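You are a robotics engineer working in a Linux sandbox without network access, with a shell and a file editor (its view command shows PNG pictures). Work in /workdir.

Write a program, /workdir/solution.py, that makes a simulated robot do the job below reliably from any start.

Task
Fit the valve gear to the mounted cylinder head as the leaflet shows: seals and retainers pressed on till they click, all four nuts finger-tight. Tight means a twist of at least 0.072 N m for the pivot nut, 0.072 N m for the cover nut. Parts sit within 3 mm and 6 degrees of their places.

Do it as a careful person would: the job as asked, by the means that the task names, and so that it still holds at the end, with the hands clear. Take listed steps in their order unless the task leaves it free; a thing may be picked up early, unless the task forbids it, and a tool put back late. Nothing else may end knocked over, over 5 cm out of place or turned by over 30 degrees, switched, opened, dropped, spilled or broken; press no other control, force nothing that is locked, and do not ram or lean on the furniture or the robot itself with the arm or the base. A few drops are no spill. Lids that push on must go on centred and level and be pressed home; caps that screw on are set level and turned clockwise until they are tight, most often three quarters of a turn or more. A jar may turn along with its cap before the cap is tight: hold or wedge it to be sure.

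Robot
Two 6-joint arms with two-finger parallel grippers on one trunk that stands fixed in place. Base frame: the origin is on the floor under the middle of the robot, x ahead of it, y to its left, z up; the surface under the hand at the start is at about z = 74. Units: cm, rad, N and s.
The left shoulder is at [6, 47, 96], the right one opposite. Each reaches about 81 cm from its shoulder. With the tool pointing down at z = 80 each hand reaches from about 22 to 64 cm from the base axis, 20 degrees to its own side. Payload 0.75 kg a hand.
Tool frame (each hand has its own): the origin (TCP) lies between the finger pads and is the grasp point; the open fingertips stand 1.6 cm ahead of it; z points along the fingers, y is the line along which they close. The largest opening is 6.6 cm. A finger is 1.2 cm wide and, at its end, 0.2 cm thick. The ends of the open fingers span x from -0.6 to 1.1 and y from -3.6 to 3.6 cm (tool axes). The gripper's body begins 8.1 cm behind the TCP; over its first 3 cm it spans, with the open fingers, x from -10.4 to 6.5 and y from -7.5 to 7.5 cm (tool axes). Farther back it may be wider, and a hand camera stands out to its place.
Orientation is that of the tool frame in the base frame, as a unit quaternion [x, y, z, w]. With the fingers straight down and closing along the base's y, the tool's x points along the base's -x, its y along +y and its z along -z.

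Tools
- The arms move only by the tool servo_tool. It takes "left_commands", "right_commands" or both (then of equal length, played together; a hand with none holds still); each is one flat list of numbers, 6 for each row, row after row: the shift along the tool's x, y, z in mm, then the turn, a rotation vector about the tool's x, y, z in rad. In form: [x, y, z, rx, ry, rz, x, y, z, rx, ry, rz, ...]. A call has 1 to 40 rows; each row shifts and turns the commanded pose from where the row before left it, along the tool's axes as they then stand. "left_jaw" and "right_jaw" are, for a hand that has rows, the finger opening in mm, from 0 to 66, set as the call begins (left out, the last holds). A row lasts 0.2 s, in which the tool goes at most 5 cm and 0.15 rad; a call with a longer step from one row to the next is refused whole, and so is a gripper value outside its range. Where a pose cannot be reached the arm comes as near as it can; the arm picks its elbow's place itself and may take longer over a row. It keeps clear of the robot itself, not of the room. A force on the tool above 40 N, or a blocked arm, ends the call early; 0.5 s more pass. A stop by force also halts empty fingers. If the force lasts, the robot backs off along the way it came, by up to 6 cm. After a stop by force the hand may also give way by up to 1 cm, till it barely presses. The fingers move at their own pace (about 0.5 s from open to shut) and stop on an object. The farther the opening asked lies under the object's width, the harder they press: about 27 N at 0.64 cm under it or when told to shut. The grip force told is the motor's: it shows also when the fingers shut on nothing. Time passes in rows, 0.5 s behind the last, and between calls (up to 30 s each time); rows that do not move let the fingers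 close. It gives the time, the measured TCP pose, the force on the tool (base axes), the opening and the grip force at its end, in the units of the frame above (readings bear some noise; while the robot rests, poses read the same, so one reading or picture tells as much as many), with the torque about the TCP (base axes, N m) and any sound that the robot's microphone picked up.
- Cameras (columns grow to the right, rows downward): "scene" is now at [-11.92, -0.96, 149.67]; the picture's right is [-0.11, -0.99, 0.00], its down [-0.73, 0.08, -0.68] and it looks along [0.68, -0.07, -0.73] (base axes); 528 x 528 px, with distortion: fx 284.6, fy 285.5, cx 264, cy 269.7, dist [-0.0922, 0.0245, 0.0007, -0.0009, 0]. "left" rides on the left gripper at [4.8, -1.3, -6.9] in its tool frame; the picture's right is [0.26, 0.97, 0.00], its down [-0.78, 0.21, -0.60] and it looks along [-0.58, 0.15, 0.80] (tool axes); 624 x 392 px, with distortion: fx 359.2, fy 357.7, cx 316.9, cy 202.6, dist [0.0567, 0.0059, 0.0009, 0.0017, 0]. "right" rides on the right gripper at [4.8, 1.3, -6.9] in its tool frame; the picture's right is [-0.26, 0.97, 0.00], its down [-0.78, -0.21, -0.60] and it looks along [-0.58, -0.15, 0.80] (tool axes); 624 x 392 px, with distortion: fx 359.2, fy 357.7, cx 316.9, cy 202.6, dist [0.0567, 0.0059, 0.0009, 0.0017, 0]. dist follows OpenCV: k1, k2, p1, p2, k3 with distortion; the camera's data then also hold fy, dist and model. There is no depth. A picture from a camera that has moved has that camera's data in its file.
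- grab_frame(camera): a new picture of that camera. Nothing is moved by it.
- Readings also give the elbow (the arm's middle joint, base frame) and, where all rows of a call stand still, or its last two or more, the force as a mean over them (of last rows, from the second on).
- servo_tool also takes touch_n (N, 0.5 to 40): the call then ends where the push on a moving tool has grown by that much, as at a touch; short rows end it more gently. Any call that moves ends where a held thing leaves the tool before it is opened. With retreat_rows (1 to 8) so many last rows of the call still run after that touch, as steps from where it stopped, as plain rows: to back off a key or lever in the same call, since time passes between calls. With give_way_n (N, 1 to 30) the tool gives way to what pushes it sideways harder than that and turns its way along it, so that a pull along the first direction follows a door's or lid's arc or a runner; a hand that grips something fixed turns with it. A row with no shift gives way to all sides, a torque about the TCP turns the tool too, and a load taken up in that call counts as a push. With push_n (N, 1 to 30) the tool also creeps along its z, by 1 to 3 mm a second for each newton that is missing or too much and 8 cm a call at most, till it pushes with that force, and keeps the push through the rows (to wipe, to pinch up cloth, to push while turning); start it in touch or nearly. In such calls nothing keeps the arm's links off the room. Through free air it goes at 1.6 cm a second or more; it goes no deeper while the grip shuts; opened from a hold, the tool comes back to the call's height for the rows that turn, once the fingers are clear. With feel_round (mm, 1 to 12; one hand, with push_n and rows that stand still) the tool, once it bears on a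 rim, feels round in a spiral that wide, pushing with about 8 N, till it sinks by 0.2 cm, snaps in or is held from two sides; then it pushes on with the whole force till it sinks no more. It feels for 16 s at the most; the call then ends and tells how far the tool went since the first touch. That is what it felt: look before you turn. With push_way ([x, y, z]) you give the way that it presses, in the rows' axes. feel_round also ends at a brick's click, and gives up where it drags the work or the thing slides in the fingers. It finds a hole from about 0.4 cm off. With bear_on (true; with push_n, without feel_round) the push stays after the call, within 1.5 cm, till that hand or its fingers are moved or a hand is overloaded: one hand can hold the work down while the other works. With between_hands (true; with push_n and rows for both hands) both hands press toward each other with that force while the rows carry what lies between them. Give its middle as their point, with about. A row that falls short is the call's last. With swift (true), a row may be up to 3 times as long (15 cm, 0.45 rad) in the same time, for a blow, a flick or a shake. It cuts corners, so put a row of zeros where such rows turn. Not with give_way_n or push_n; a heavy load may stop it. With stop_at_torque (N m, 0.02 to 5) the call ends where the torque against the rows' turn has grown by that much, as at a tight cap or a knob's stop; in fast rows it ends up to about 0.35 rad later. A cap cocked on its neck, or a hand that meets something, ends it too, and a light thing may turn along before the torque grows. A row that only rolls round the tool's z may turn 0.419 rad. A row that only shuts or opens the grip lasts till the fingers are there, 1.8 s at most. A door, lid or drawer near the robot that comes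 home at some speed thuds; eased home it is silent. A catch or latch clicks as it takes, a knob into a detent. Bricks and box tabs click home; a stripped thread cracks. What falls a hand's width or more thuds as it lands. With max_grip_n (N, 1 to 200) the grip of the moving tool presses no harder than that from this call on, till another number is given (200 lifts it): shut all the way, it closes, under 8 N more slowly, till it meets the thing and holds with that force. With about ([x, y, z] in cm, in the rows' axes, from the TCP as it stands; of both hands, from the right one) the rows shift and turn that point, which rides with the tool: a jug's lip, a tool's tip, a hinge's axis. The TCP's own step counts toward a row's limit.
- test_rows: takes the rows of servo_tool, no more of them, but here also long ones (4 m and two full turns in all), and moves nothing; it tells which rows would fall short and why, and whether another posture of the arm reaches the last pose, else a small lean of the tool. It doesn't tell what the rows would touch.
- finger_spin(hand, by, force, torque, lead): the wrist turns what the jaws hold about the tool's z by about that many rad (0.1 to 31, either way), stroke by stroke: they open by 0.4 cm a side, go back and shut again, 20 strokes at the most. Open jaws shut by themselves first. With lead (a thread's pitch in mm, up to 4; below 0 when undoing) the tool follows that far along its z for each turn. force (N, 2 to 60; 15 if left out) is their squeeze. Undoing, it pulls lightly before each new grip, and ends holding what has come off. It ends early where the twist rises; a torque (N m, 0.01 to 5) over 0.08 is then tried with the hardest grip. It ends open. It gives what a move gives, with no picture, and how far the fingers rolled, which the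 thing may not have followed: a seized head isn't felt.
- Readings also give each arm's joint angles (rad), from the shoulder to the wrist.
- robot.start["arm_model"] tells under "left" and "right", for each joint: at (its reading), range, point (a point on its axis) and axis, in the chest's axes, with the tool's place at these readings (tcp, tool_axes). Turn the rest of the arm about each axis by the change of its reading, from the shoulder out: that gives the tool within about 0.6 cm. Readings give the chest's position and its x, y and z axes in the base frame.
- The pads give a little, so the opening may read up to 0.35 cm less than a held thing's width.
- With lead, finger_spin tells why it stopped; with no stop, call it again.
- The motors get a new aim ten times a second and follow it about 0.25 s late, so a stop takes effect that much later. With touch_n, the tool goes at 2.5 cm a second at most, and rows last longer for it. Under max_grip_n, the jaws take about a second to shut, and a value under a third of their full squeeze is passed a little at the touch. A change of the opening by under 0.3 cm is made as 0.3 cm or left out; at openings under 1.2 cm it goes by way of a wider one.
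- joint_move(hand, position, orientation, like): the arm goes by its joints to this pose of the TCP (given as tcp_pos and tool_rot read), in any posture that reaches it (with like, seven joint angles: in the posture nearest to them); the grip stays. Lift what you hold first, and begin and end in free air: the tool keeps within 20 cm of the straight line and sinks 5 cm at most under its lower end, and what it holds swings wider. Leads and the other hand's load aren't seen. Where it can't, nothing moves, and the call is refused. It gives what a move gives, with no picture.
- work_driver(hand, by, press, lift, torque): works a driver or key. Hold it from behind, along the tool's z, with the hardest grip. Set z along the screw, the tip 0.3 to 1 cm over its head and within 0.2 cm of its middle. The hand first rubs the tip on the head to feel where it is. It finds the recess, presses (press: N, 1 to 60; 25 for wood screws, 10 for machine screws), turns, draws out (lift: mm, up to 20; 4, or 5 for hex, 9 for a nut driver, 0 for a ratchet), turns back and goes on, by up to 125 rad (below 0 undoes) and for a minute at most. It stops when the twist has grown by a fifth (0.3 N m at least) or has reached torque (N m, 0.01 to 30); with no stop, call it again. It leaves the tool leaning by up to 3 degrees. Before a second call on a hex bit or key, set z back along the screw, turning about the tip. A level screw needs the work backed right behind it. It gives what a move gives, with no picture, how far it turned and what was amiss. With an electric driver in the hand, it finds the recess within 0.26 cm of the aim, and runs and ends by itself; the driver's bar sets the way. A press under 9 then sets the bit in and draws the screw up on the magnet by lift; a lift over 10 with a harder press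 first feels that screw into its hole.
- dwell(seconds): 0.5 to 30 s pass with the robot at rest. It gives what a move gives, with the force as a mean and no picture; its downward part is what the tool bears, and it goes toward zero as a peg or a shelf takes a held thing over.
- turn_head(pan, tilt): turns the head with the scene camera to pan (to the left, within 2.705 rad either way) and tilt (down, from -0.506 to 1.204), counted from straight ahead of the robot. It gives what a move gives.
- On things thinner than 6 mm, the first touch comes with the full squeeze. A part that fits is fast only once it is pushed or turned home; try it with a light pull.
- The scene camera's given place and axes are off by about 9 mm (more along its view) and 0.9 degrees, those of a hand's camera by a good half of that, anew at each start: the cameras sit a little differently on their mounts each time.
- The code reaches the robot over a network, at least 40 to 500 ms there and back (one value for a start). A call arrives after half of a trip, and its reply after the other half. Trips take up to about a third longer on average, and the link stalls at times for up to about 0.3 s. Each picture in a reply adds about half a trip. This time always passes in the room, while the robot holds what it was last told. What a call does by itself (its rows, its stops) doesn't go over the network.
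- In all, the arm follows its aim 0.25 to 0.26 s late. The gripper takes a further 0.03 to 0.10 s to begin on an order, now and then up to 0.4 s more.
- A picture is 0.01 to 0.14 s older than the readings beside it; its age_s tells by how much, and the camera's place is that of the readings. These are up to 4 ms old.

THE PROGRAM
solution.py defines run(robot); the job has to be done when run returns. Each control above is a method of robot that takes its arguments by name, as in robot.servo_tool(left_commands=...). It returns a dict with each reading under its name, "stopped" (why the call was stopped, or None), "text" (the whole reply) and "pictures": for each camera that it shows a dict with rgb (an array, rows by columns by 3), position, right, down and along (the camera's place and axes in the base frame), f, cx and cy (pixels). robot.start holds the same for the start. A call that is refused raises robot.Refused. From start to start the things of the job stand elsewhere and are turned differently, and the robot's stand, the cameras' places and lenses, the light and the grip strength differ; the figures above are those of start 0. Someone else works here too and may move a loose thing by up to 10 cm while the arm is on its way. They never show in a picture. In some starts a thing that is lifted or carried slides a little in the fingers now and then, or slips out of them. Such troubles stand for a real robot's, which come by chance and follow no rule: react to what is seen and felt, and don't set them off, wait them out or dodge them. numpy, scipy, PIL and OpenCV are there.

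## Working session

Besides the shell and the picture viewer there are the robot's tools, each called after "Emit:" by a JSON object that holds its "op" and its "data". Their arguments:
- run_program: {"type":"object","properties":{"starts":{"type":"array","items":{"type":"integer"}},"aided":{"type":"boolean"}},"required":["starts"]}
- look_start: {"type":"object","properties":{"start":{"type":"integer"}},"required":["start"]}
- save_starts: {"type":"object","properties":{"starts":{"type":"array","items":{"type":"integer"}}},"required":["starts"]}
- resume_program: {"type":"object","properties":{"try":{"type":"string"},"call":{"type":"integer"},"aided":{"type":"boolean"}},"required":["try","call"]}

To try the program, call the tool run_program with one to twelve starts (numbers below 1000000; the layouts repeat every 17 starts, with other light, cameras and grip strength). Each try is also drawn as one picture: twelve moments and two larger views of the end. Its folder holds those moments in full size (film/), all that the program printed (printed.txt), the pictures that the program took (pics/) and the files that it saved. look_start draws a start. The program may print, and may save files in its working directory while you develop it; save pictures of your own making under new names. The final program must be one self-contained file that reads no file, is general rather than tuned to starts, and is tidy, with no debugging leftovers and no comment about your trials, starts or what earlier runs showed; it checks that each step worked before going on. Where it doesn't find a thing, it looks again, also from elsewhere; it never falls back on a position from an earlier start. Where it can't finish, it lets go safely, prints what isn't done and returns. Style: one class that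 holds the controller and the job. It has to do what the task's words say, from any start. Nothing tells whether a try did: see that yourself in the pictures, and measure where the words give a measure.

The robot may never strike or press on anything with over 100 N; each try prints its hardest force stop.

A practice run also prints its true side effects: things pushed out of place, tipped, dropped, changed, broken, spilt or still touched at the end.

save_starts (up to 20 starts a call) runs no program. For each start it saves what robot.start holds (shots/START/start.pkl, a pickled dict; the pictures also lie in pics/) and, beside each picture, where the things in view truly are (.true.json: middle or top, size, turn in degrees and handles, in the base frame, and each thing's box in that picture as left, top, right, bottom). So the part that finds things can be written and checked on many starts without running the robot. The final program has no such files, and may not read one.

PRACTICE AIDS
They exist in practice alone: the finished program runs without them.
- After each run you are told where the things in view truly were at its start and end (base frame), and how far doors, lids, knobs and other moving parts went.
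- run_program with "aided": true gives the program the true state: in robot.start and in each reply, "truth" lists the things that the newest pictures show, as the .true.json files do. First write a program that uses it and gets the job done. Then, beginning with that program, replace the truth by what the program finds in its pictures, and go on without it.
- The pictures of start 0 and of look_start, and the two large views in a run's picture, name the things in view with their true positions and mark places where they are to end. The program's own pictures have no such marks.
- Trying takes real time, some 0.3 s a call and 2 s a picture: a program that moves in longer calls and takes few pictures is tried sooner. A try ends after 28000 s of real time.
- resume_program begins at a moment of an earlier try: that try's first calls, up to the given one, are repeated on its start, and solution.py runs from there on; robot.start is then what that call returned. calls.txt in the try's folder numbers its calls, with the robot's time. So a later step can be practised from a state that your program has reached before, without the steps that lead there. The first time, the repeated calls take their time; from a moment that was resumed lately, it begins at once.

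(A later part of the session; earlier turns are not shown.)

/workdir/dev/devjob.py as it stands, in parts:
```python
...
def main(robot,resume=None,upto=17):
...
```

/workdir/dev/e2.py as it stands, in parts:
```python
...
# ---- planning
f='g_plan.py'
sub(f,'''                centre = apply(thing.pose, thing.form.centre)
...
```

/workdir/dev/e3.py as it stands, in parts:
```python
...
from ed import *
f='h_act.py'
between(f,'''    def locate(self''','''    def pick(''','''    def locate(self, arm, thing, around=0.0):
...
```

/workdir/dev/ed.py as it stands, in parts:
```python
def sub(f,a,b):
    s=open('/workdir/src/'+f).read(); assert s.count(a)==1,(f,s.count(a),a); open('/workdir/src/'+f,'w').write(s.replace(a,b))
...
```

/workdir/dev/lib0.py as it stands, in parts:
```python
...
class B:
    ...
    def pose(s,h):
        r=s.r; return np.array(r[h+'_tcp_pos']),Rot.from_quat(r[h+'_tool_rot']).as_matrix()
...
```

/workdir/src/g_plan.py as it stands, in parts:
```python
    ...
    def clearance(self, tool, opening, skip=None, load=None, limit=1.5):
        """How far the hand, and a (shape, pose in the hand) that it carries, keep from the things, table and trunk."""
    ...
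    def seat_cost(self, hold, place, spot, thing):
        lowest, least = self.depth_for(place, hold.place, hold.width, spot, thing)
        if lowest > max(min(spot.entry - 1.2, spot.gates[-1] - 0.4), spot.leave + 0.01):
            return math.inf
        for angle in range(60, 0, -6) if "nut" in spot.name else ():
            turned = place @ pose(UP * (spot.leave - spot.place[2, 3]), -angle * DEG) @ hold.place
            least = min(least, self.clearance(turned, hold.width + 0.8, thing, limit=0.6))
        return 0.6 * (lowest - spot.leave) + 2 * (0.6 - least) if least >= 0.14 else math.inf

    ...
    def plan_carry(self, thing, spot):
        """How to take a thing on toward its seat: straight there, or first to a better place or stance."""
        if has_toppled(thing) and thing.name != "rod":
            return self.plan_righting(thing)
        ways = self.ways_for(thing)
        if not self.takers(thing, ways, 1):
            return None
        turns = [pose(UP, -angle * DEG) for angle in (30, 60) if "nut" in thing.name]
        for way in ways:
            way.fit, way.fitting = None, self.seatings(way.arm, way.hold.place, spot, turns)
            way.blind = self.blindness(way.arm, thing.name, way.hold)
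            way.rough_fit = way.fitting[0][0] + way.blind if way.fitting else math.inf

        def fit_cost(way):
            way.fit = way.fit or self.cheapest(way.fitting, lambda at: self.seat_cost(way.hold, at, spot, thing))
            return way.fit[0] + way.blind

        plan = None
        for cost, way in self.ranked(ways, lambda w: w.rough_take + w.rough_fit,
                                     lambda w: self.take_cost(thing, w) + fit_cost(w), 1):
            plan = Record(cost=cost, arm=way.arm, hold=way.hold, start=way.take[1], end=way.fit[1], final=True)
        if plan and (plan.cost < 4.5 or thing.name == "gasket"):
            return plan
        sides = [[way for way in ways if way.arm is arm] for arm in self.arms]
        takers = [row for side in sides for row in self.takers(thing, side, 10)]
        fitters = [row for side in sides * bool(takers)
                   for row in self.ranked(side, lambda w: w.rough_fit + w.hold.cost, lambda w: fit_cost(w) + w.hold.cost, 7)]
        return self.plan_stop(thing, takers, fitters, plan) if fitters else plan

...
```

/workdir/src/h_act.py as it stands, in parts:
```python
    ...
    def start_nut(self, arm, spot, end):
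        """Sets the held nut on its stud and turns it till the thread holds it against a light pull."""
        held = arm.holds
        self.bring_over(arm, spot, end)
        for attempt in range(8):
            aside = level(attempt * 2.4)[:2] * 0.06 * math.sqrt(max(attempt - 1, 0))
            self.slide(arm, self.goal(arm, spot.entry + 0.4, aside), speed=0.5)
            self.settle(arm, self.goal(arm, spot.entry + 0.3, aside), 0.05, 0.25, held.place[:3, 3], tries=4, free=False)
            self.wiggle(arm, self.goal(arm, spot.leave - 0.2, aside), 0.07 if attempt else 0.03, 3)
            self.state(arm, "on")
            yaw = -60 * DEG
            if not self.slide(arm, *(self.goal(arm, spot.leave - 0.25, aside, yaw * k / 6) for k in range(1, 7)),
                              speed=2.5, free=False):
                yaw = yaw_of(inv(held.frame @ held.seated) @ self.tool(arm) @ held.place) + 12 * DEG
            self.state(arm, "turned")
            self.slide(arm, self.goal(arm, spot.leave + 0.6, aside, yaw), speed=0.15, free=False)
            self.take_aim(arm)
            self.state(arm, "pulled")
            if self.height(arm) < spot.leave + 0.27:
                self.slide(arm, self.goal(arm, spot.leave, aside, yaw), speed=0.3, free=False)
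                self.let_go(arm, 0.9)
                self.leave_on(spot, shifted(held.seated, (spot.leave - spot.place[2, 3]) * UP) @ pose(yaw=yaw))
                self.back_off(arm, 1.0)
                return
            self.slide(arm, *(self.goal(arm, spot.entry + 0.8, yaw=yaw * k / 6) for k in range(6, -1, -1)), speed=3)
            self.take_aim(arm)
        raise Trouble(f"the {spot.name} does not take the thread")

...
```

```bash
cd /workdir && cat src/j_job.py; cat dev/devjob.py
```

```text
    # -------------------------------------------------------------------------- the work

    def carry(self, thing, spot, plan):
        self.show_plan(plan, thing)
        self.tried = (plan.arm.name, plan.hold.kind)
        self.pick(thing, plan)
        if plan.end is None:
            self.put_aside(plan.arm)
        elif not plan.final:
            self.set_down(plan.arm, plan.end)
        elif "nut" in spot.name:
            self.start_nut(plan.arm, spot, plan.end)
        else:
            self.put_on(plan.arm, spot, plan.end)

    def free_up(self, thing, spot):
        """Pushes a part over the bench till a hand can take it well; tells whether it was pushed."""
        name, pushes = thing.name, 0
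        while pushes < 8:
            cost = self.later_cost(thing, spot, thing.pose)
            push = cost > AWKWARD and self.plan_shove(thing, spot, cost)
            if push:
                self.note("SHOVE", name, cost, thing.pose[:2, 3], push.shift, push.arm.name, "rod" if push.load else "fingers", 180 - lean_of(push.grip) / DEG, push.grip[2, 0] > 0)
                self.shove(thing, push)
                thing, pushes = min(self.loose(name), key=lambda other: norm(middle_of(other) - middle_of(thing))), pushes + 1
            elif cost == math.inf and self.loaded():
                self.put_aside(self.loaded())
            else:
                break
        return pushes > 0

    def loaded(self):
        """The arm that holds something, or None."""
        return next((arm for arm in self.arms if arm.holds), None)

    def look_ahead(self):
        """While a rod is still free to push with, brings the small parts for the later steps within reach."""
        self.tried, pushed = "look ahead", False
        for name in ("rocker", "pivot nut", "cover nut") * (self.shunned[self.tried] < 4):
            for thing in self.loose(name):
                if thing in self.things:
                    pushed |= self.free_up(thing, [spot for spot in self.seats if spot.name == name][-1])
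        self.shunned["look ahead"] += pushed

    def pass_on(self, arm, spot):
        """Takes the rod that a hand has pushed with to its seat, if that is due and within reach, or else back."""
        self.look(arm)
        rod, hold = arm.holds.thing, Record(place=inv(arm.holds.place), width=arm.holds.hold.width)
        rows = self.seatings(arm, hold.place, spot) if rod.name == spot.name else []
        _, end = self.cheapest(rows, lambda at: self.seat_cost(hold, at, spot, rod))
        self.note("PASS ON", rod.name, _)
        if end is None:
            self.put_aside(arm)
        else:
            self.put_on(arm, spot, end)

    def fetch(self, spot):
        """Takes a part from the bench a step on toward its seat."""
        if not self.loaded():
            self.seek(spot.name)
            if spot.name == "rod":
                self.look_ahead()
        if self.loaded():
            return self.pass_on(self.loaded(), spot)
        things = sorted(self.loose(spot.name), key=lambda thing: -thing.sure)[:self.needed()[spot.name]]
        for thing in sorted(things, key=lambda thing: -thing.pose[1, 3] * spot.place[1, 3]):
            plan = self.plan_carry(thing, spot)
            if plan:
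                return self.carry(thing, spot, plan)
        if not any(self.free_up(thing, spot) for thing in things):
            for thing in things:
                self.lose(thing, has_toppled(thing))
            raise Trouble(f"no hand can take the {spot.name}")

    def check(self, spot):
        """Inspects the part on a seat, and does what is still needed to get it home."""
        found = self.inspect(spot)
        if found.sure < SEEN:
            self.lose(spot.part, True)
            self.look_for_lost()
            if found.sure < 0.35 or not self.wanted()[spot.name]:
                raise Trouble(f"the {spot.name} is not on its seat")
        self.leave_on(spot, found.offset)
        if self.is_seated(spot, found.offset) and spot.efforts >= ("nut" in spot.name) + 2 * (spot.name in PRESSED):
            spot.done = spot.name != "pivot nut" or self.check_rocker(spot)
        elif "nut" in spot.name:
            self.tighten(spot)
        elif spot.name in PRESSED:
            self.press(spot)
        else:
            spot.part.base, spot.part.spread = None, np.array([0.3, 0.3, 0.3, 0.06, 0.06, spot.part.spread[5]])
            plan = self.plan_carry(spot.part, spot)
            if plan is None:
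                raise Trouble(f"the {spot.name} is caught where no hand can take it")
            self.carry(spot.part, spot, plan)

    def check_rocker(self, nut):
        """Whether the rocker under a tight pivot nut is in line; if not, it is straightened and the nut is due again."""
        spot = next(spot for spot in self.seats if spot.name == "rocker" and spot.place[1, 3] == nut.place[1, 3])
        found = self.inspect(spot)
        if found.sure < SEEN or abs(yaw_of(found.offset)) < 4 * DEG:
            return True
        if self.shunned["straighten"] > 2:
            print("a rocker stays out of line")
            return True
        self.leave_on(spot, pose(spot.place[:3, 3]))
        self.shunned["straighten"], nut.efforts = self.shunned["straighten"] + 1, 0
        self.straighten(spot)
        return False

    def recover(self, spot):
        """After a setback, frees the hands: what is still held goes back on the bench."""
        for arm in (arm for arm in self.arms if not arm.parked):
            held = arm.holds
            self.call("dwell", seconds=1.0)
            if held:
                offset = inv(self.head.pose) @ self.tool(arm) @ held.place
                over_seat = norm((offset - spot.place)[:2, 3]) < 1.2
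                if arm.opening > 0.4 * held.hold.width:
                    rise = (spot.entry + 1.3 if over_seat else 3.4) - offset[2, 3]
                    self.slide(arm, shifted(self.tool(arm), max(rise, 0.1) * UP), speed=0.5, free=False)
                    self.put_aside(arm)
                    continue
                arm.holds, held.thing.pose = None, self.head.pose @ offset
                self.lose(held.thing, True)
                if over_seat:
                    self.leave_on(spot, pose(spot.place[:3, 3], yaw_of(offset)))
            elif arm.squeeze > 3 and arm.opening > 0.2:
                self.grip(arm, arm.opening + 0.9)
            if self.clearance(self.tool(arm), arm.opening) < 1.5 or self.tool(arm)[2, 3] < TABLE + 5:
                self.back_off(arm)

    def install(self, spot):
        """Gets a part home on its seat, meeting whatever goes wrong on the way."""
        self.shunned.clear()
        upset = False
        for _ in range(40):
            try:
                self.tried = None
                (self.recover if upset else self.check if spot.part else self.fetch)(spot)
                upset = False
            except SETBACKS as trouble:
                print(f"{trouble}; trying again")
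                self.note("TROUBLE", trouble)
                self.shunned[self.tried] += 1
                upset = True
            if spot.done and not upset:
                return
        raise Trouble(f"the {spot.name} could not be fitted")

    def work(self):
        self.get_ready()
        try:
            self.survey()
        except SETBACKS as trouble:
            print(f"{trouble}; going on with what has been found")
        for spot in self.seats:
            self.install(spot)

    def withdraw(self):
        """Leaves what is still held on the bench, takes the hands away and tells what is not done."""
        undone = [spot for spot in self.seats if not spot.done]
        for _ in range(3):
            try:
                if undone and self.head:
                    self.recover(undone[0])
                for arm in self.arms:
                    self.park(arm)
                break
            except SETBACKS as trouble:
                print(trouble)
        for arm in self.arms:
            if arm.holds:
                self.let_go(arm)
        print("not done: " + ", ".join(spot.name for spot in undone) if undone else "the valve gear is fitted")


def run(robot):
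    job = ValveGearJob(robot)
    try:
        job.work()
    except SETBACKS as trouble:
        print(trouble)
    job.withdraw()
import sys,time,os; sys.path.insert(0,'/workdir/dev')
from common import *
load(globals(),['a_geom.py','b_view.py','c_parts.py','d_arm.py'])
exec(compile(''.join(open('/workdir/src/'+f).read() for f in sorted(os.listdir('/workdir/src')) if f[0]>='e' and f.endswith('.py')),'job','exec'))
NAME={'stem seal':'seal','valve spring':'spring','spring retainer':'retainer','guide plate':'plate','push rod':'rod','rocker arm':'rocker','pivot nut':'pivot nut','cork gasket':'gasket','rocker cover':'cover','cover nut':'cover nut'}
def from_truth(t):
    n=NAME[t['name']]; yaw=(t['yaw']+90)*DEG; c=np.array(t['centre']); z=t['foot_top_z'][0]
    if n=='plate': c=c-level(yaw)*1.11
    if n=='gasket': z=c[2]-.1
    if n in('pivot nut','cover nut'): yaw=t['yaw']*DEG
    return n,pose([c[0],c[1],z],yaw)
class Loader(pickle.Unpickler):
    def find_class(s,m,n): return Record if n in('SimpleNamespace','Record') else super().find_class(m,n)
import types; sys.modules['rec']=types.ModuleType('rec'); sys.modules['rec'].Record=Record; Record.__module__='rec'
class Counting:
    def __init__(s,robot,job): s.r=robot; s.j=job; s.start=robot.start; s.Refused=getattr(robot,'Refused',KeyError)
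    def __getattr__(s,name):
        def f(**kw):
            s.j.ncall+=1; r=getattr(s.r,name)(**kw); s.j.truth=r.get('truth') or s.j.truth; s.last=r
            extra=[l for l in r['text'].split('\n') if not l.startswith(('left_','right_','chest','head pan','clock','right joints','left joints','stops so far'))]
            if extra and name!='grab_frame': s.j.note('  !!',name,str(extra)[:170])
            return r
        return f
class Dev(ValveGearJob):
    npic=0; ncall=0; truth=(); head0=None; PICS=True
    def __init__(s,robot):
        super().__init__(robot); s.robot=Counting(robot,s); s.truth=robot.start.get('truth',())
    def note(s,*a):
        if a[0]=='TROUBLE' and not isinstance(a[1],Trouble): import traceback; a+=('BUG',traceback.format_exc()[-600:])
        print('%.0f #%d'%(s.reply['clock'],s.ncall),*[np.round(x,2) if isinstance(x,(float,np.ndarray)) else x for x in a],flush=True,file=open('log.txt','a'))
    def state(s,arm,tag):
        h=arm.holds; d=step_between(h.seated,inv(h.frame)@s.tool(arm)@h.place); s.note('   ',tag,'mm',(d[:2]*10).round(1),'z',s.height(arm),'deg',np.degrees(d[3:]).round(1),'F',arm.force.round(0),'w',arm.opening,*([s.true_near(h.thing.name,s.tool(arm)@h.place)] if tag in('past','pulled') or h.thing.name=='gasket' else []))
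    def swung(s,view,tool,g,found,play):
        f=super().swung(view,tool,g,found,play); d=step_between(g.pose,f.pose); s.mark(view,g,f); s.note('    swung score %.2f len %d'%(f.score,f.length),(d[:3]*10).round(1),np.degrees(d[3:]).round(1)); return f
    def rolled(s,view,tool,g,place,play):
        f=super().rolled(view,tool,g,place,play); d=step_between(g.pose,f.pose); s.mark(view,g,f); s.note('    rolled score %.2f len %d'%(f.score,f.length),(d[:3]*10).round(1),np.degrees(d[3:]).round(1)); return f
    def stroked(s,stroke,widths,width,doubtful,z,trim,arm):
        if doubtful or max(widths)>width+.03 or min(widths)<width-.3 or stroke%6==0: s.note('   stroke',stroke,np.array(widths),z,trim,arm.force)
    def tag(s,v):
        if not hasattr(v,'id'): s.npic+=1; v.id=s.npic; v.marks=[]; v.label=''; s.dump(v)
    def in_hand(s,v): s.tag(v); return super().in_hand(v)
    def look(s,arm):
        v=super().look(arm); r=s.robot.last; s.tag(v)
        if s.head0 is None and s.head: s.head0=np.array([*(np.round((s.head.pose[:2,3]-[0,2])/5)*5+[0,2]),74])
        d=dict(picture=dict(r['pictures'][arm.name]),hand=arm.name,q=v.q,opening=v.opening,pose=v.pose,mount=arm.mount,truth=r.get('truth'),holds=arm.holds and (arm.holds.thing.name,arm.holds.place),things=[(t.name,t.pose) for t in s.things],bench=arm.bench)
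        pickle.dump(d,open('v%03d.pkl'%v.id,'wb'))
        return v
    def dump(s,v): cv2.imwrite('v%03d.jpg'%v.id,draw(v,v.marks,1.5,label='%d %s'%(v.id,v.label),gamma=.8),[1,85])
    def mark(s,view,thing,f):
        if hasattr(view,'id'): view.marks.append(outline(view,thing.form,f.pose,s.blockers(view,thing)).pixels); view.label+=' %s %.2f'%(thing.name,f.score); s.dump(view)
    def search(s,view,thing,cover,*a,**k):
        f=super().search(view,thing,cover,*a,**k); d=step_between(thing.pose,f.pose); s.mark(view,thing,f)
        if hasattr(view,'id'): s.note('  v%d'%view.id,thing.name,'score %.2f len %d sur %.1f'%(f.score,f.length,f.surprise),'mm',(d[:3]*10).round(1),'deg',np.degrees(d[3:]).round(1))
        return f
    def true_near(s,name,place):
        c=[t for t in s.truth if NAME.get(t['name'])==name]
        if not c: return 'TRUE -'
        t=min(c,key=lambda t:norm(t['centre'][:2]-place[:2,3])); p=from_truth(t)[1]
        return 'TRUE %s yaw %d tilt %d'%((p[:3,3]-s.head0).round(2),np.degrees(yaw_of(p)),t['tilt'])
    def inspected(s,view,spot,head,fits,f):
        s.mark(view,spot.part,f); seat=max([g for g in fits if s.is_seated(spot,g.offset)],key=lambda g:g.sure,default=None); rest=max([g for g in fits if not s.is_seated(spot,g.offset)],key=lambda g:g.sure,default=None)
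        s.note('INSPECT v%d'%view.id,spot.name,'score %.2f sure %.2f len %d'%(f.score,f.sure,f.length),'seat %.2f other %.2f'%(seat.sure if seat else 0,rest.sure if rest else 0),f.offset[:3,3],'yaw %.0f tilt %.0f'%(np.degrees(yaw_of(f.offset)),np.degrees(lean_of(f.offset))),s.is_seated(spot,f.offset),s.true_near(spot.name,s.head.pose@spot.place))
    def show_plan(s,p,thing):
        over=p.hold.place[2,0]>0; hd=lambda P:round(np.degrees(bearing((P@p.hold.place)[:3,0]*(1 if over else -1))))
        s.note('PLAN',thing.name,thing.pose[:2,3],'%s t%d %s c%.1f at%s h%d>%d'%(p.arm.name,round(180-lean_of(p.hold.place)/DEG),'AB'[int(over)]+' skew'*(p.hold.span>p.hold.width),p.cost,apply(p.hold.place,[0,0,1.6])[:2].round(1),hd(p.start),0 if p.end is None else hd(p.end)),'' if p.final else 'RIGHT' if p.end is None else 'STAGE %s'%p.end[:2,3])
    def install(s,spot):
        if spot.done: return
        s.save('%02d'%[id(x) for x in s.seats].index(id(spot))); super().install(spot); s.note('DONE',spot.name,s.true_near(spot.name,s.head.pose@spot.place))
    def glide(s,arm,path,speed=4.0,free=True,push=None,pause=0,**o):
        q0,a0,t0,lag=arm.q.copy(),arm.aim.copy(),s.reply['clock'],arm.lag.copy(); r=super().glide(arm,path,speed,free,push,pause,**o)
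        pickle.dump(dict(arm=arm.name,q0=q0,a0=a0,path=np.array(path),aim=arm.aim,q1=arm.q,way=arm.way,free=free and push is None,ok=r,t0=t0,t1=s.reply['clock'],lag=lag,synced=arm.synced,holds=arm.holds and arm.holds.thing.name,by=sys._getframe(2).f_code.co_name,links=vars(arm.links)),open('moves.pkl','ab')); return r
    def pick(s,thing,plan):
        super().pick(thing,plan); arm=plan.arm
        if thing.name in DROPS and DROPS[thing.name] and not has_toppled(thing):
            h,a=DROPS[thing.name].pop(0); T=s.tool(arm)
            if h>0 or a: s.slide(arm,nudged(T,np.r_[0,0,h,T[:3,1]*a*DEG]),free=False)
            s.note('TESTDROP',thing.name,h,a); s.grip(arm,arm.opening+.8); arm.holds=None; s.grip(arm,0,4); arm.holds=Record(thing=thing,hold=plan.hold,place=inv(plan.hold.place)); raise Trouble('test drop')
    def shove(s,thing,push):
        s.note('  before',s.true_near(thing.name,thing.pose)); super().shove(thing,push); s.note('  after',s.true_near(thing.name,thing.pose),'expected',(thing.pose-s.head.pose)[:2,3])
    def tighten(s,spot):
        s.turning=spot; s.nw=0
        try: super().tighten(spot)
        finally: s.turning=None
    def send(s,arm,aims,opening=None,**o):
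        r=super().send(arm,aims,opening,**o)
        if WATCH and getattr(s,'turning',None):
            s.nw+=1; T=inv(s.head.pose)@s.tool(arm); tip=apply(T,[0,0,1.6])
            s.note('      w','rows',len(aims),'tip',(tip-[*s.turning.place[:2,3],0]).round(2),'lean',round(180-lean_of(T)/DEG,1),'yaw',round(bearing(T[:3,0])/DEG),'F',arm.force.round(0),'w',arm.opening,arm.squeeze,s.true_near(s.turning.name,s.head.pose@s.turning.place))
            if s.nw<WATCH: s.look(arm); s.note('       pic',s.npic)
        return r
    def recover(s,spot):
        s.ntr=getattr(s,'ntr',0)+1; s.save('t%02d'%s.ntr)
        if s.ntr>LIMIT: raise SystemError('too many troubles')
        super().recover(spot)
    def check_rocker(s,nut):
        if ASKEW and not getattr(nut,'skewed',0):
            nut.skewed=1; spot=s.seats[s.seats.index(nut)-2]; arm,grip=s.plan_straighten(spot); side=ASKEW*np.sign(nut.place[1,3])
            s.plan_straighten=lambda _:(arm,spot.place@pose(yaw=side*DEG)@inv(spot.place)@grip)
            try: s.straighten(spot)
            finally: del s.plan_straighten
        return super().check_rocker(nut)
    def straighten(s,spot):
        arm,grip=s.plan_straighten(spot); s.note('STRAIGHTEN',arm.name,round(180-lean_of(grip)/DEG),round(bearing(grip[:3,1])/DEG),s.true_near('rocker',s.head.pose@spot.place),s.true_near('pivot nut',s.head.pose@spot.place)); super().straighten(spot)
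    def save(s,tag):
        keep=[a.view for a in s.arms]
        for a in s.arms: a.view=Record(**{k:vars(a.view)[k] for k in('f','centre','size','valid')})
        d={k:v for k,v in vars(s).items() if k not in('robot','reply','clouds')}
        pickle.dump(d,open('ck_%s.pkl'%tag,'wb')); s.note('CHECKPOINT',tag,'call',s.ncall)
        for a,v in zip(s.arms,keep): a.view=v
    @classmethod
    def resume(c,robot,path):
        s=c.__new__(c); vars(s).update(Loader(open(glob.glob(path)[0],'rb')).load()); s.robot=Counting(robot,s); s.reply=robot.start; s.ntr=0
        s.forms=part_forms(); s.clouds={n:cloud_of(f) for n,f in s.forms.items()}
        for t in s.things+[a.holds.thing for a in s.arms if a.holds]:
            if t.name!='stand': t.form=s.forms[t.name]
        vars(s).pop('watch',0); vars(s).setdefault('dropped',set()); vars(s).setdefault('barren',[])
        for x,y in zip(s.seats,assembly(s.head)): x.base=s.head; x.sway=y.sway
        return s
ASKEW=0; LIMIT=14; WATCH=0; TASK=None; DROPS={}
def main(robot,resume=None,upto=17):
    import traceback
    J=Dev.resume(robot,'/workdir/runs/'+resume) if resume else Dev(robot)
    try:
        if not resume: J.get_ready(); J.survey(); J.note('THINGS',[(t.name,round(t.sure,2)) for t in J.things])
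        elif '/ck_t' in resume: J.recover(next(x for x in J.seats if not x.done))
        if TASK: J.save('S'); TASK(J)
        for spot in J.seats[:upto]: J.install(spot)
        if upto<17: [J.park(arm) for arm in J.arms]
        else: J.withdraw()
        J.note('FINISHED')
    except Exception: J.note('FAILED',traceback.format_exc()[-700:])
    J.note('cpu',time.process_time())

def guarded(J,f,spot,n=4):
    for _ in range(n):
        try: return f()
        except Trouble as t: J.note('TROUBLE',t); J.recover(spot)
def task_shove(J):
    for name in dict.fromkeys(s.name for s in J.seats):
        spot=[s for s in J.seats if s.name==name][-1]
        if name in('rod','gasket'): continue
        def f():
            J.seek(name)
            for thing in J.loose(name):
                if thing in J.things and (name in('rocker','pivot nut','cover nut') or not J.plan_carry(thing,spot)): J.free_up(thing,spot)
        guarded(J,f,spot)

def lay(J,thing,angle):
    try: return lay_(J,thing,angle)
    finally: vars(J).pop("slant_in_hand",0); vars(J).pop("free_poses",0)
def lay_(J,thing,angle):
    """dev: leaves an upright part toppled by picking it and releasing it turned"""
    rows=[]
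    stance=pose(axes=turn([angle*DEG,0,0])); fake=Record(**vars(thing)); name=thing.name
    keep=ValveGearJob.slant_in_hand
    def slant(t,grip):
        top=grip[:3,:3].T@stance[2,:3]
        if abs(angle)==90 and name!='rocker':
            c=unit(np.cross(grip[:3,1],UP)); top=max([grip[:3,:3].T@c,-grip[:3,:3].T@c],key=lambda v:-v[2])
        return math.acos(np.clip(-top[2],-1,1)),unit(np.cross(-UP,top))
    J.slant_in_hand=slant; P=globals()['pinches_of']
    if name=='rocker': globals()['pinches_of']=lambda n:P(n)[:1]
    plan=J.plan_righting(thing); globals()['pinches_of']=P
    if plan:
        J.show_plan(plan,thing); J.pick(thing,plan); fp=J.free_poses; J.free_poses=lambda t:[]; J.put_aside(plan.arm); del J.free_poses
    del J.slant_in_hand
    return plan
def task_topple(J,todo):
    for name,angle in todo:
        spot=[s for s in J.seats if s.name==name][-1]
        def f():
            J.seek(name)
            things=sorted(J.loose(name),key=lambda t:t.pose[0,3])
            J.note('LAY',name,angle,any(lay(J,t,angle) for t in things))
        guarded(J,f,spot)
        for k in range(4):
            def g():
                J.seek(name); J.note('  truth',[(t['centre'],t['tilt'],t['yaw']) for t in J.truth if NAME.get(t['name'])==name],'belief',[(middle_of(t).round(1),round(lean_of(t.pose)/DEG),round(t.sure,2)) for t in J.loose(name)])
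                down=[t for t in J.loose(name) if has_toppled(t)]
                if not down: return True
                plan=J.plan_carry(down[0],spot)
                if not plan: J.note('NO PLAN'); return True
                J.carry(down[0],spot,plan)
            if guarded(J,g,spot): break

def task_drop(J,names):
    rng=np.random.default_rng(int(J.head.pose[0,3]*1000))
    for name in names:
        spot=[s for s in J.seats if s.name==name][-1]
        def f():
            J.seek(name)
            rows=[(c,w,t) for t in J.loose(name) if not has_toppled(t) or name=='rod' for c,w in J.takers(t,J.ways_for(t),1)]
            if not rows: return J.note('CANNOT TAKE',name)
            c,w,thing=min(rows,key=lambda r:r[0]); arm=w.arm; J.pick(thing,Record(arm=arm,hold=w.hold,start=w.take[1]))
            places=J.free_places(thing,6)
            for k in range(600):
                place=places[k//100%len(places)]; h=rng.uniform(2,5)
                axes=tool_axes(rng.uniform(-3,3),0,0)@turn(level(rng.uniform(0,6.3))*rng.uniform(45,80)*DEG)
                part=apply(pose(axes=axes)@arm.holds.place,thing.form.corners); tool=pose(place+[*-part.mean(0)[:2],h-part[:,2].min()],axes=axes)
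                if J.strain(arm,tool)<2 and J.clearance(tool,6,thing)>1: break
            J.travel(arm,tool); J.note('DROP',name,h); thing.pose=tool@arm.holds.place; arm.holds=None; J.grip(arm,6.6); J.call('dwell',seconds=2); J.lose(thing,True); J.back_off(arm,4)
        guarded(J,f,spot)
        for k in range(5):
            def g():
                J.seek(name); J.note('  belief',[(middle_of(t).round(1).tolist(),round(lean_of(t.pose)/DEG),round(t.sure,2)) for t in J.loose(name)])
                down=[t for t in J.loose(name) if has_toppled(t)]
                if not down: return True
                plan=J.plan_carry(down[0],spot)
                if not plan: J.note('NO PLAN'); return not J.free_up(down[0],spot)
                if plan.final: plan.end=None
                J.carry(down[0],spot,plan)
            if guarded(J,g,spot): break
def task_peck(J,n=8):
    spot=J.seats[13]; thing=J.loose('gasket')[0]; plan=J.plan_carry(thing,spot); J.show_plan(plan,thing); J.pick(thing,plan); arm=plan.arm
    J.bring_over(arm,spot,plan.end)
    for k in range(n):
        J.note('PECK',k,J.pass_gate(arm,spot,16.0),'roll',np.degrees(turn_vector(arm.holds.place@arm.holds.hold.place)))
        if k<n-1: J.slide(arm,J.goal(arm,17),speed=.5,free=False); J.take_aim(arm)
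    J.put_on(arm,spot,plan.end) if 0 else None
    J.slide(arm,J.goal(arm,17.3),speed=.5,free=False); J.put_on(arm,spot,plan.end)
def task_flat(J):
    spot=J.seats[13]
    def f():
        thing=J.loose('gasket')[0]; rows=[]
        for c,w in J.takers(thing,J.ways_for(thing),12):
            for place in J.free_places(thing,8):
                for strain,at in J.choices(w.arm,w.hold.place,J.turns_of(pose(place),30*DEG),rise=2.0)[:6]:
                    if gap_to(thing.form,apply(inv(at),J.footprints(thing)),1.0)>.5 and J.clearance(shifted(at@w.hold.place,.4*UP),2,thing)>.3: rows.append((c+strain,w,at))
        if not rows: return J.note('NO FLAT PLACE')
        c,w,at=min(rows,key=lambda r:r[0]); J.pick(thing,Record(arm=w.arm,hold=w.hold,start=w.take[1])); J.set_down(w.arm,at); J.note('LAID FLAT',at[:2,3]); J.lose(J.loose('gasket')[0],True)
    guarded(J,f,spot); J.install(spot)
```

```bash
cd /workdir && grep -n "AWKWARD\|^PITCH" -B1 -A1 src/c_parts.py | head -20; cat > /tmp/e1.py <<'EOF'
exec(open('/workdir/dev/ed.py').read())
sub('g_plan.py','''        for angle in range(60, 0, -6) if "nut" in spot.name else ():
            turned = place @ pose(UP * (spot.leave - spot.place[2, 3]), -angle * DEG) @ hold.place
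            least = min(least, self.clearance(turned, hold.width + 0.8, thing, limit=0.6))
''','''        for share in np.arange(1, 0, -0.125) if "nut" in spot.name else ():
            turned = place @ pose(UP * (spot.leave - spot.place[2, 3]), -share * FIRST_TURN) @ hold.place
            least = min(least, self.clearance(turned, hold.width + (0.8 if share == 1 else 0.2), thing, limit=0.6))
''')
sub('g_plan.py','''[pose(UP, -angle * DEG) for angle in (30, 60) if "nut" in thing.name]''','''[pose(UP, -share * FIRST_TURN) for share in (0.5, 1) if "nut" in thing.name]''')
sub('h_act.py','''yaw = -60 * DEG
''','''yaw = -FIRST_TURN
''')
EOF
python3 /tmp/e1.py; cat dev/ed.py
```

```text
228-EARS = np.array([[0, 5.7, 0], [0, -5.7, 0]])
229:PITCH = 0.125
230:AWKWARD = 7.5  # a part that costs more to take is first pushed to a better place
231-
def sub(f,a,b):
    s=open('/workdir/src/'+f).read(); assert s.count(a)==1,(f,s.count(a),a); open('/workdir/src/'+f,'w').write(s.replace(a,b))
def between(f,a,b,new):
    """replace from the start of a up to (not including) b"""
    s=open('/workdir/src/'+f).read(); assert s.count(a)==1,(f,s.count(a),a); i=s.index(a); j=s.index(b,i+1) if b else len(s); open('/workdir/src/'+f,'w').write(s[:i]+new+s[j:])
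```

```bash
cd /workdir && for r in runs/05[0-4]_start*; do echo -n "$r: "; grep -c " pulled " $r/log.txt | tr '\n' ' '; grep -c "STROKES" $r/log.txt; done 2>/dev/null | head -40; sed -n 1,60p src/c_parts.py
```

```text
runs/050_start110: 0 0
runs/050_start93: 0 0
runs/051_start93: 0 0
runs/052_start110: 0 0
runs/053_start112: 2 3
runs/053_start115: 2 2
runs/053_start116: 2 2
runs/053_start117: 3 2
runs/053_start118: 2 4
runs/053_start119: 3 2
runs/053_start120: 0 0
runs/053_start121: 2 2
runs/053_start123: 2 2
runs/053_start124: 2 2
runs/053_start126: 3 2
runs/053_start127: 0 0
runs/054_start137: 4 4
runs/054_start138: 4 4
runs/054_start143: 4 4
runs/054_start144: 3 4


# ------------------------------------------------------------ the hand, the head, the parts

def box(x0, x1, half, z0, z1, y=0.0, edges="lhs"):
    return prism(rounded(x0, x1, half) + [0, y], z0, z1, edges=edges)


def slab(first, second, edges="lhs"):
    """A bar along x between two cross sections, each (x, half width, bottom, top)."""
    return solid(*([(x, w, z0), (x, -w, z0), (x, -w, z1), (x, w, z1)] for x, w, z0, z1 in (first, second)), edges=edges)


@functools.lru_cache(maxsize=200)
def fingers_form(opening, whole=False):
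    """What a hand's camera sees of the fingers at an opening, in the tool's frame; whole, all of the hand."""
    sections = [(1.6, -0.56, 0.56, 0.0, 0.16), (-2.6, -0.58, 1.43, 0.4, 2.0), (-4.3, -1.1, 2.5, 0.45, 3.0),
                (-8.1, -1.5, 2.5, 0.45, 3.2)]
    if whole:
        sections[1:] = [(0.8, -0.63, 0.7, 0.05, 0.45), (-4.0, -2.22, 1.8, 0.45, 2.4), (-4.6, -2.4, 2.5, 0.45, 3.0),
                        (-8.1, -2.8, 2.5, 0.45, 3.2)]
    solids = []
    for side in (1, -1):
        rings = [[(x, side * (opening / 2 + y), z) for x, y in ((x0, y0), (x1, y0), (x1, y1), (x0, y1))]
                 for z, x0, x1, y0, y1 in sections]
        solids += [solid(rings[k], rings[k + 1], edges="" if k else "ls") for k in range(len(rings) - 1)]
    if whole:
        solids += [box(-2.9, 2.6, 7.6, -11.1, -8.1), box(2.6, 6.5, 2.4, -9.3, -6.5), box(-2.8, 2.8, 2.9, -22, -11.1),
                   slab((-10.5, 3.5, -14.5, -9.4), (-1.8, 3.5, -14.5, -10.2))]
    return shape(solids, 0.12)


@functools.lru_cache(maxsize=10)
def hand_cloud(opening):
    return cloud_of(fingers_form(opening, True), 1.5)


def trunk_gap(tool, opening):
    """How far a hand keeps from the robot's own trunk."""
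    x, _, z = apply(tool, hand_cloud(min(math.ceil(opening), 6.6))).T
    return np.maximum(x - TRUNK[0], z - TRUNK[1]).min()


def balls_round(tool, elbow, wrist):
    """The middles and radii of balls that enclose a hand and its forearm."""
    hand = np.array([[0, 0, -1.5, 4.2], [0, 4, -7.5, 5], [0, -4, -7.5, 5], [4.5, 0, -8, 3.5], [-6, 0, -12.3, 6], [0, 0, -15, 4.5]])
    return np.vstack([np.c_[apply(tool, hand[:, :3]), hand[:, 3]], np.c_[np.linspace(wrist, elbow, 5), np.full(5, 6.0)]])


def head_form():
    """The cylinder head; x points to its back, and its origin lies on the table under the cover studs."""
    wall = rounded(-5.01, 5.01, 5.11, 2.02, 3)
    solids = [box(-6.05, 6.85, 7.45, 0, 0.95), prism(rounded(-5.61, 5.83, 6.11, 2.43, 3), 0.95, 7.27, edges="h"),
              prism(wall, 7.7, 8.3, [post(0.42, 7.7, 8.3, 2.8, y, edges="h") for y in (2.2, -2.2)], edges="l"),
              prism(wall, 8.3, 9.3, [rounded(-4.39, 4.39, 4.49, 1.46, 3)], edges="hs"), post(0.84, 8.3, 9.3, 2.4)]
    for side in (1, -1):
        solids += [post(0.9, 7.7, 9.3, 0, 5.7 * side), post(0.8, 8.3, 8.6, -2.3, 2.2 * side),
                   post(0.85, 8.3, 9.3, 0.4, 2.2 * side), post(0.52, 9.3, 12.14, 0.4, 2.2 * side),
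                   post(0.32, 8.6, 11.06, -2.3, 2.2 * side), post(0.36, 9.3, 15.0, 0, 5.7 * side, edges="ls")]
        for x, y, radius, low, high, top in ((0, 5.7, 0.39, 15.0, 16.0, 0.31), (0.4, 2.2, 0.38, 12.14, 14.0, 0.3),
```

```bash
cd /workdir && python3 - <<'EOF'
exec(open('/workdir/dev/ed.py').read())
sub('c_parts.py','PITCH = 0.125\n','PITCH = 0.125\nFIRST_TURN = 48 * DEG  # a nut is turned so far on its stud before it is let go\n')
EOF
(timeout 400 python3 dev/plantest.py 2 9 16 > /tmp/p1.txt 2>&1 &) ; OMP_NUM_THREADS=1 timeout 400 python3 dev/plantest.py 3 10 8 > /tmp/p2.txt 2>&1; sleep 5; cat /tmp/p1.txt /tmp/p2.txt
```

```text
== layout 2 [55.  2.] 17 parts
  plate      5.4s [-12.1 -33.3]  [r t0 B c11.7 at[1.6 0. ] h-168>-75 STAGE] [l t40 A c9.2 at[2.8 0. ] h-75>0 drop 2.4]
  pivot nut  1.0s [-20.9  20.8]  [l t25 A c2.0 at[0. 0.] h97>-20 drop 0.8] STROKES r t45 A 60
  pivot nut  1.3s [ 0.4 12.8]  [l t30 A c3.9 at[0. 0.] h-23>-20 drop 0.8] STROKES l t40 A 60
  total 25 s
== layout 9 [55. -3.] 17 parts
  plate      2.7s [ -7.8 -35.2]  [r t40 A c8.3 at[2.8 0. ] h97>0 drop 2.4]
  rod        3.6s [-9.5 20. ]  [r t50 A c4.8 at[0.5 0.3] h60>0 drop 1.4]
  pivot nut  1.0s [ 12.6 -14.3]  [r t40 B c2.7 at[0. 0.] h2>30 drop 0.8] STROKES l t50 A 60
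  total 41 s
== layout 16 [55. -3.] 16 parts
  plate      3.4s [-18.5 -14.6]  [r t40 A c8.3 at[2.8 0. ] h-30>0 drop 2.4]
  rod        3.6s [-9.5 20. ]  [r t50 A c4.8 at[0.5 0.3] h60>0 drop 1.4]
  pivot nut  1.7s [-19.8   5.1]  [r t25 A c1.9 at[0. 0.] h-20>60 drop 0.8] STROKES l t50 A 60
  total 33 s
== layout 3 [55.  7.] 17 parts
  gasket     2.4s [  2.9 -15.9]  [r t40 A c5.6 at[-4.7 -2.3] h92>90 drop 1.7]
  total 27 s
== layout 10 [55. -8.] 17 parts
  rod        4.4s [-9.5 24. ]  [l t50 A c5.7 at[0.5 0.3] h-140>-50 drop 3.6]
  cover      2.1s [ 9.4 23.8]  [l t35 A skew c8.7 at[1.8 0. ] h-97>-60 STAGE] [r t30 B c1.2 at[0. 0.] h120>0 drop 0.2]
  total 34 s
== layout 8 [50.  2.] 17 parts
  rocker     0.1s [ 9.  -3.1]  NONE yaw 71
  gasket     6.6s [  3.7 -16.7]  [r t25 B c6.3 at[ 4.5 -3.5] h68>75 drop 1.8]
  total 36 s
```

```bash
cd /workdir && cat > solution.py <<'EOF'
import os; os.environ['OMP_NUM_THREADS']=os.environ['OPENBLAS_NUM_THREADS']='1'
exec(open('/workdir/dev/devjob.py').read())
cv2.setNumThreads(1)
def run(robot):
    global ASKEW
    ASKEW=11*(int(np.asarray(robot.start['pictures']['scene']['rgb'],dtype=np.int64).sum())%3==0)
    print('ASKEW',ASKEW)
    main(robot,'',17)
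EOF
rm -rf src_055; cp -r src src_055; df -h /workdir | tail -1
```

```text
/dev/vda        252G   17G   66G  20% /
```

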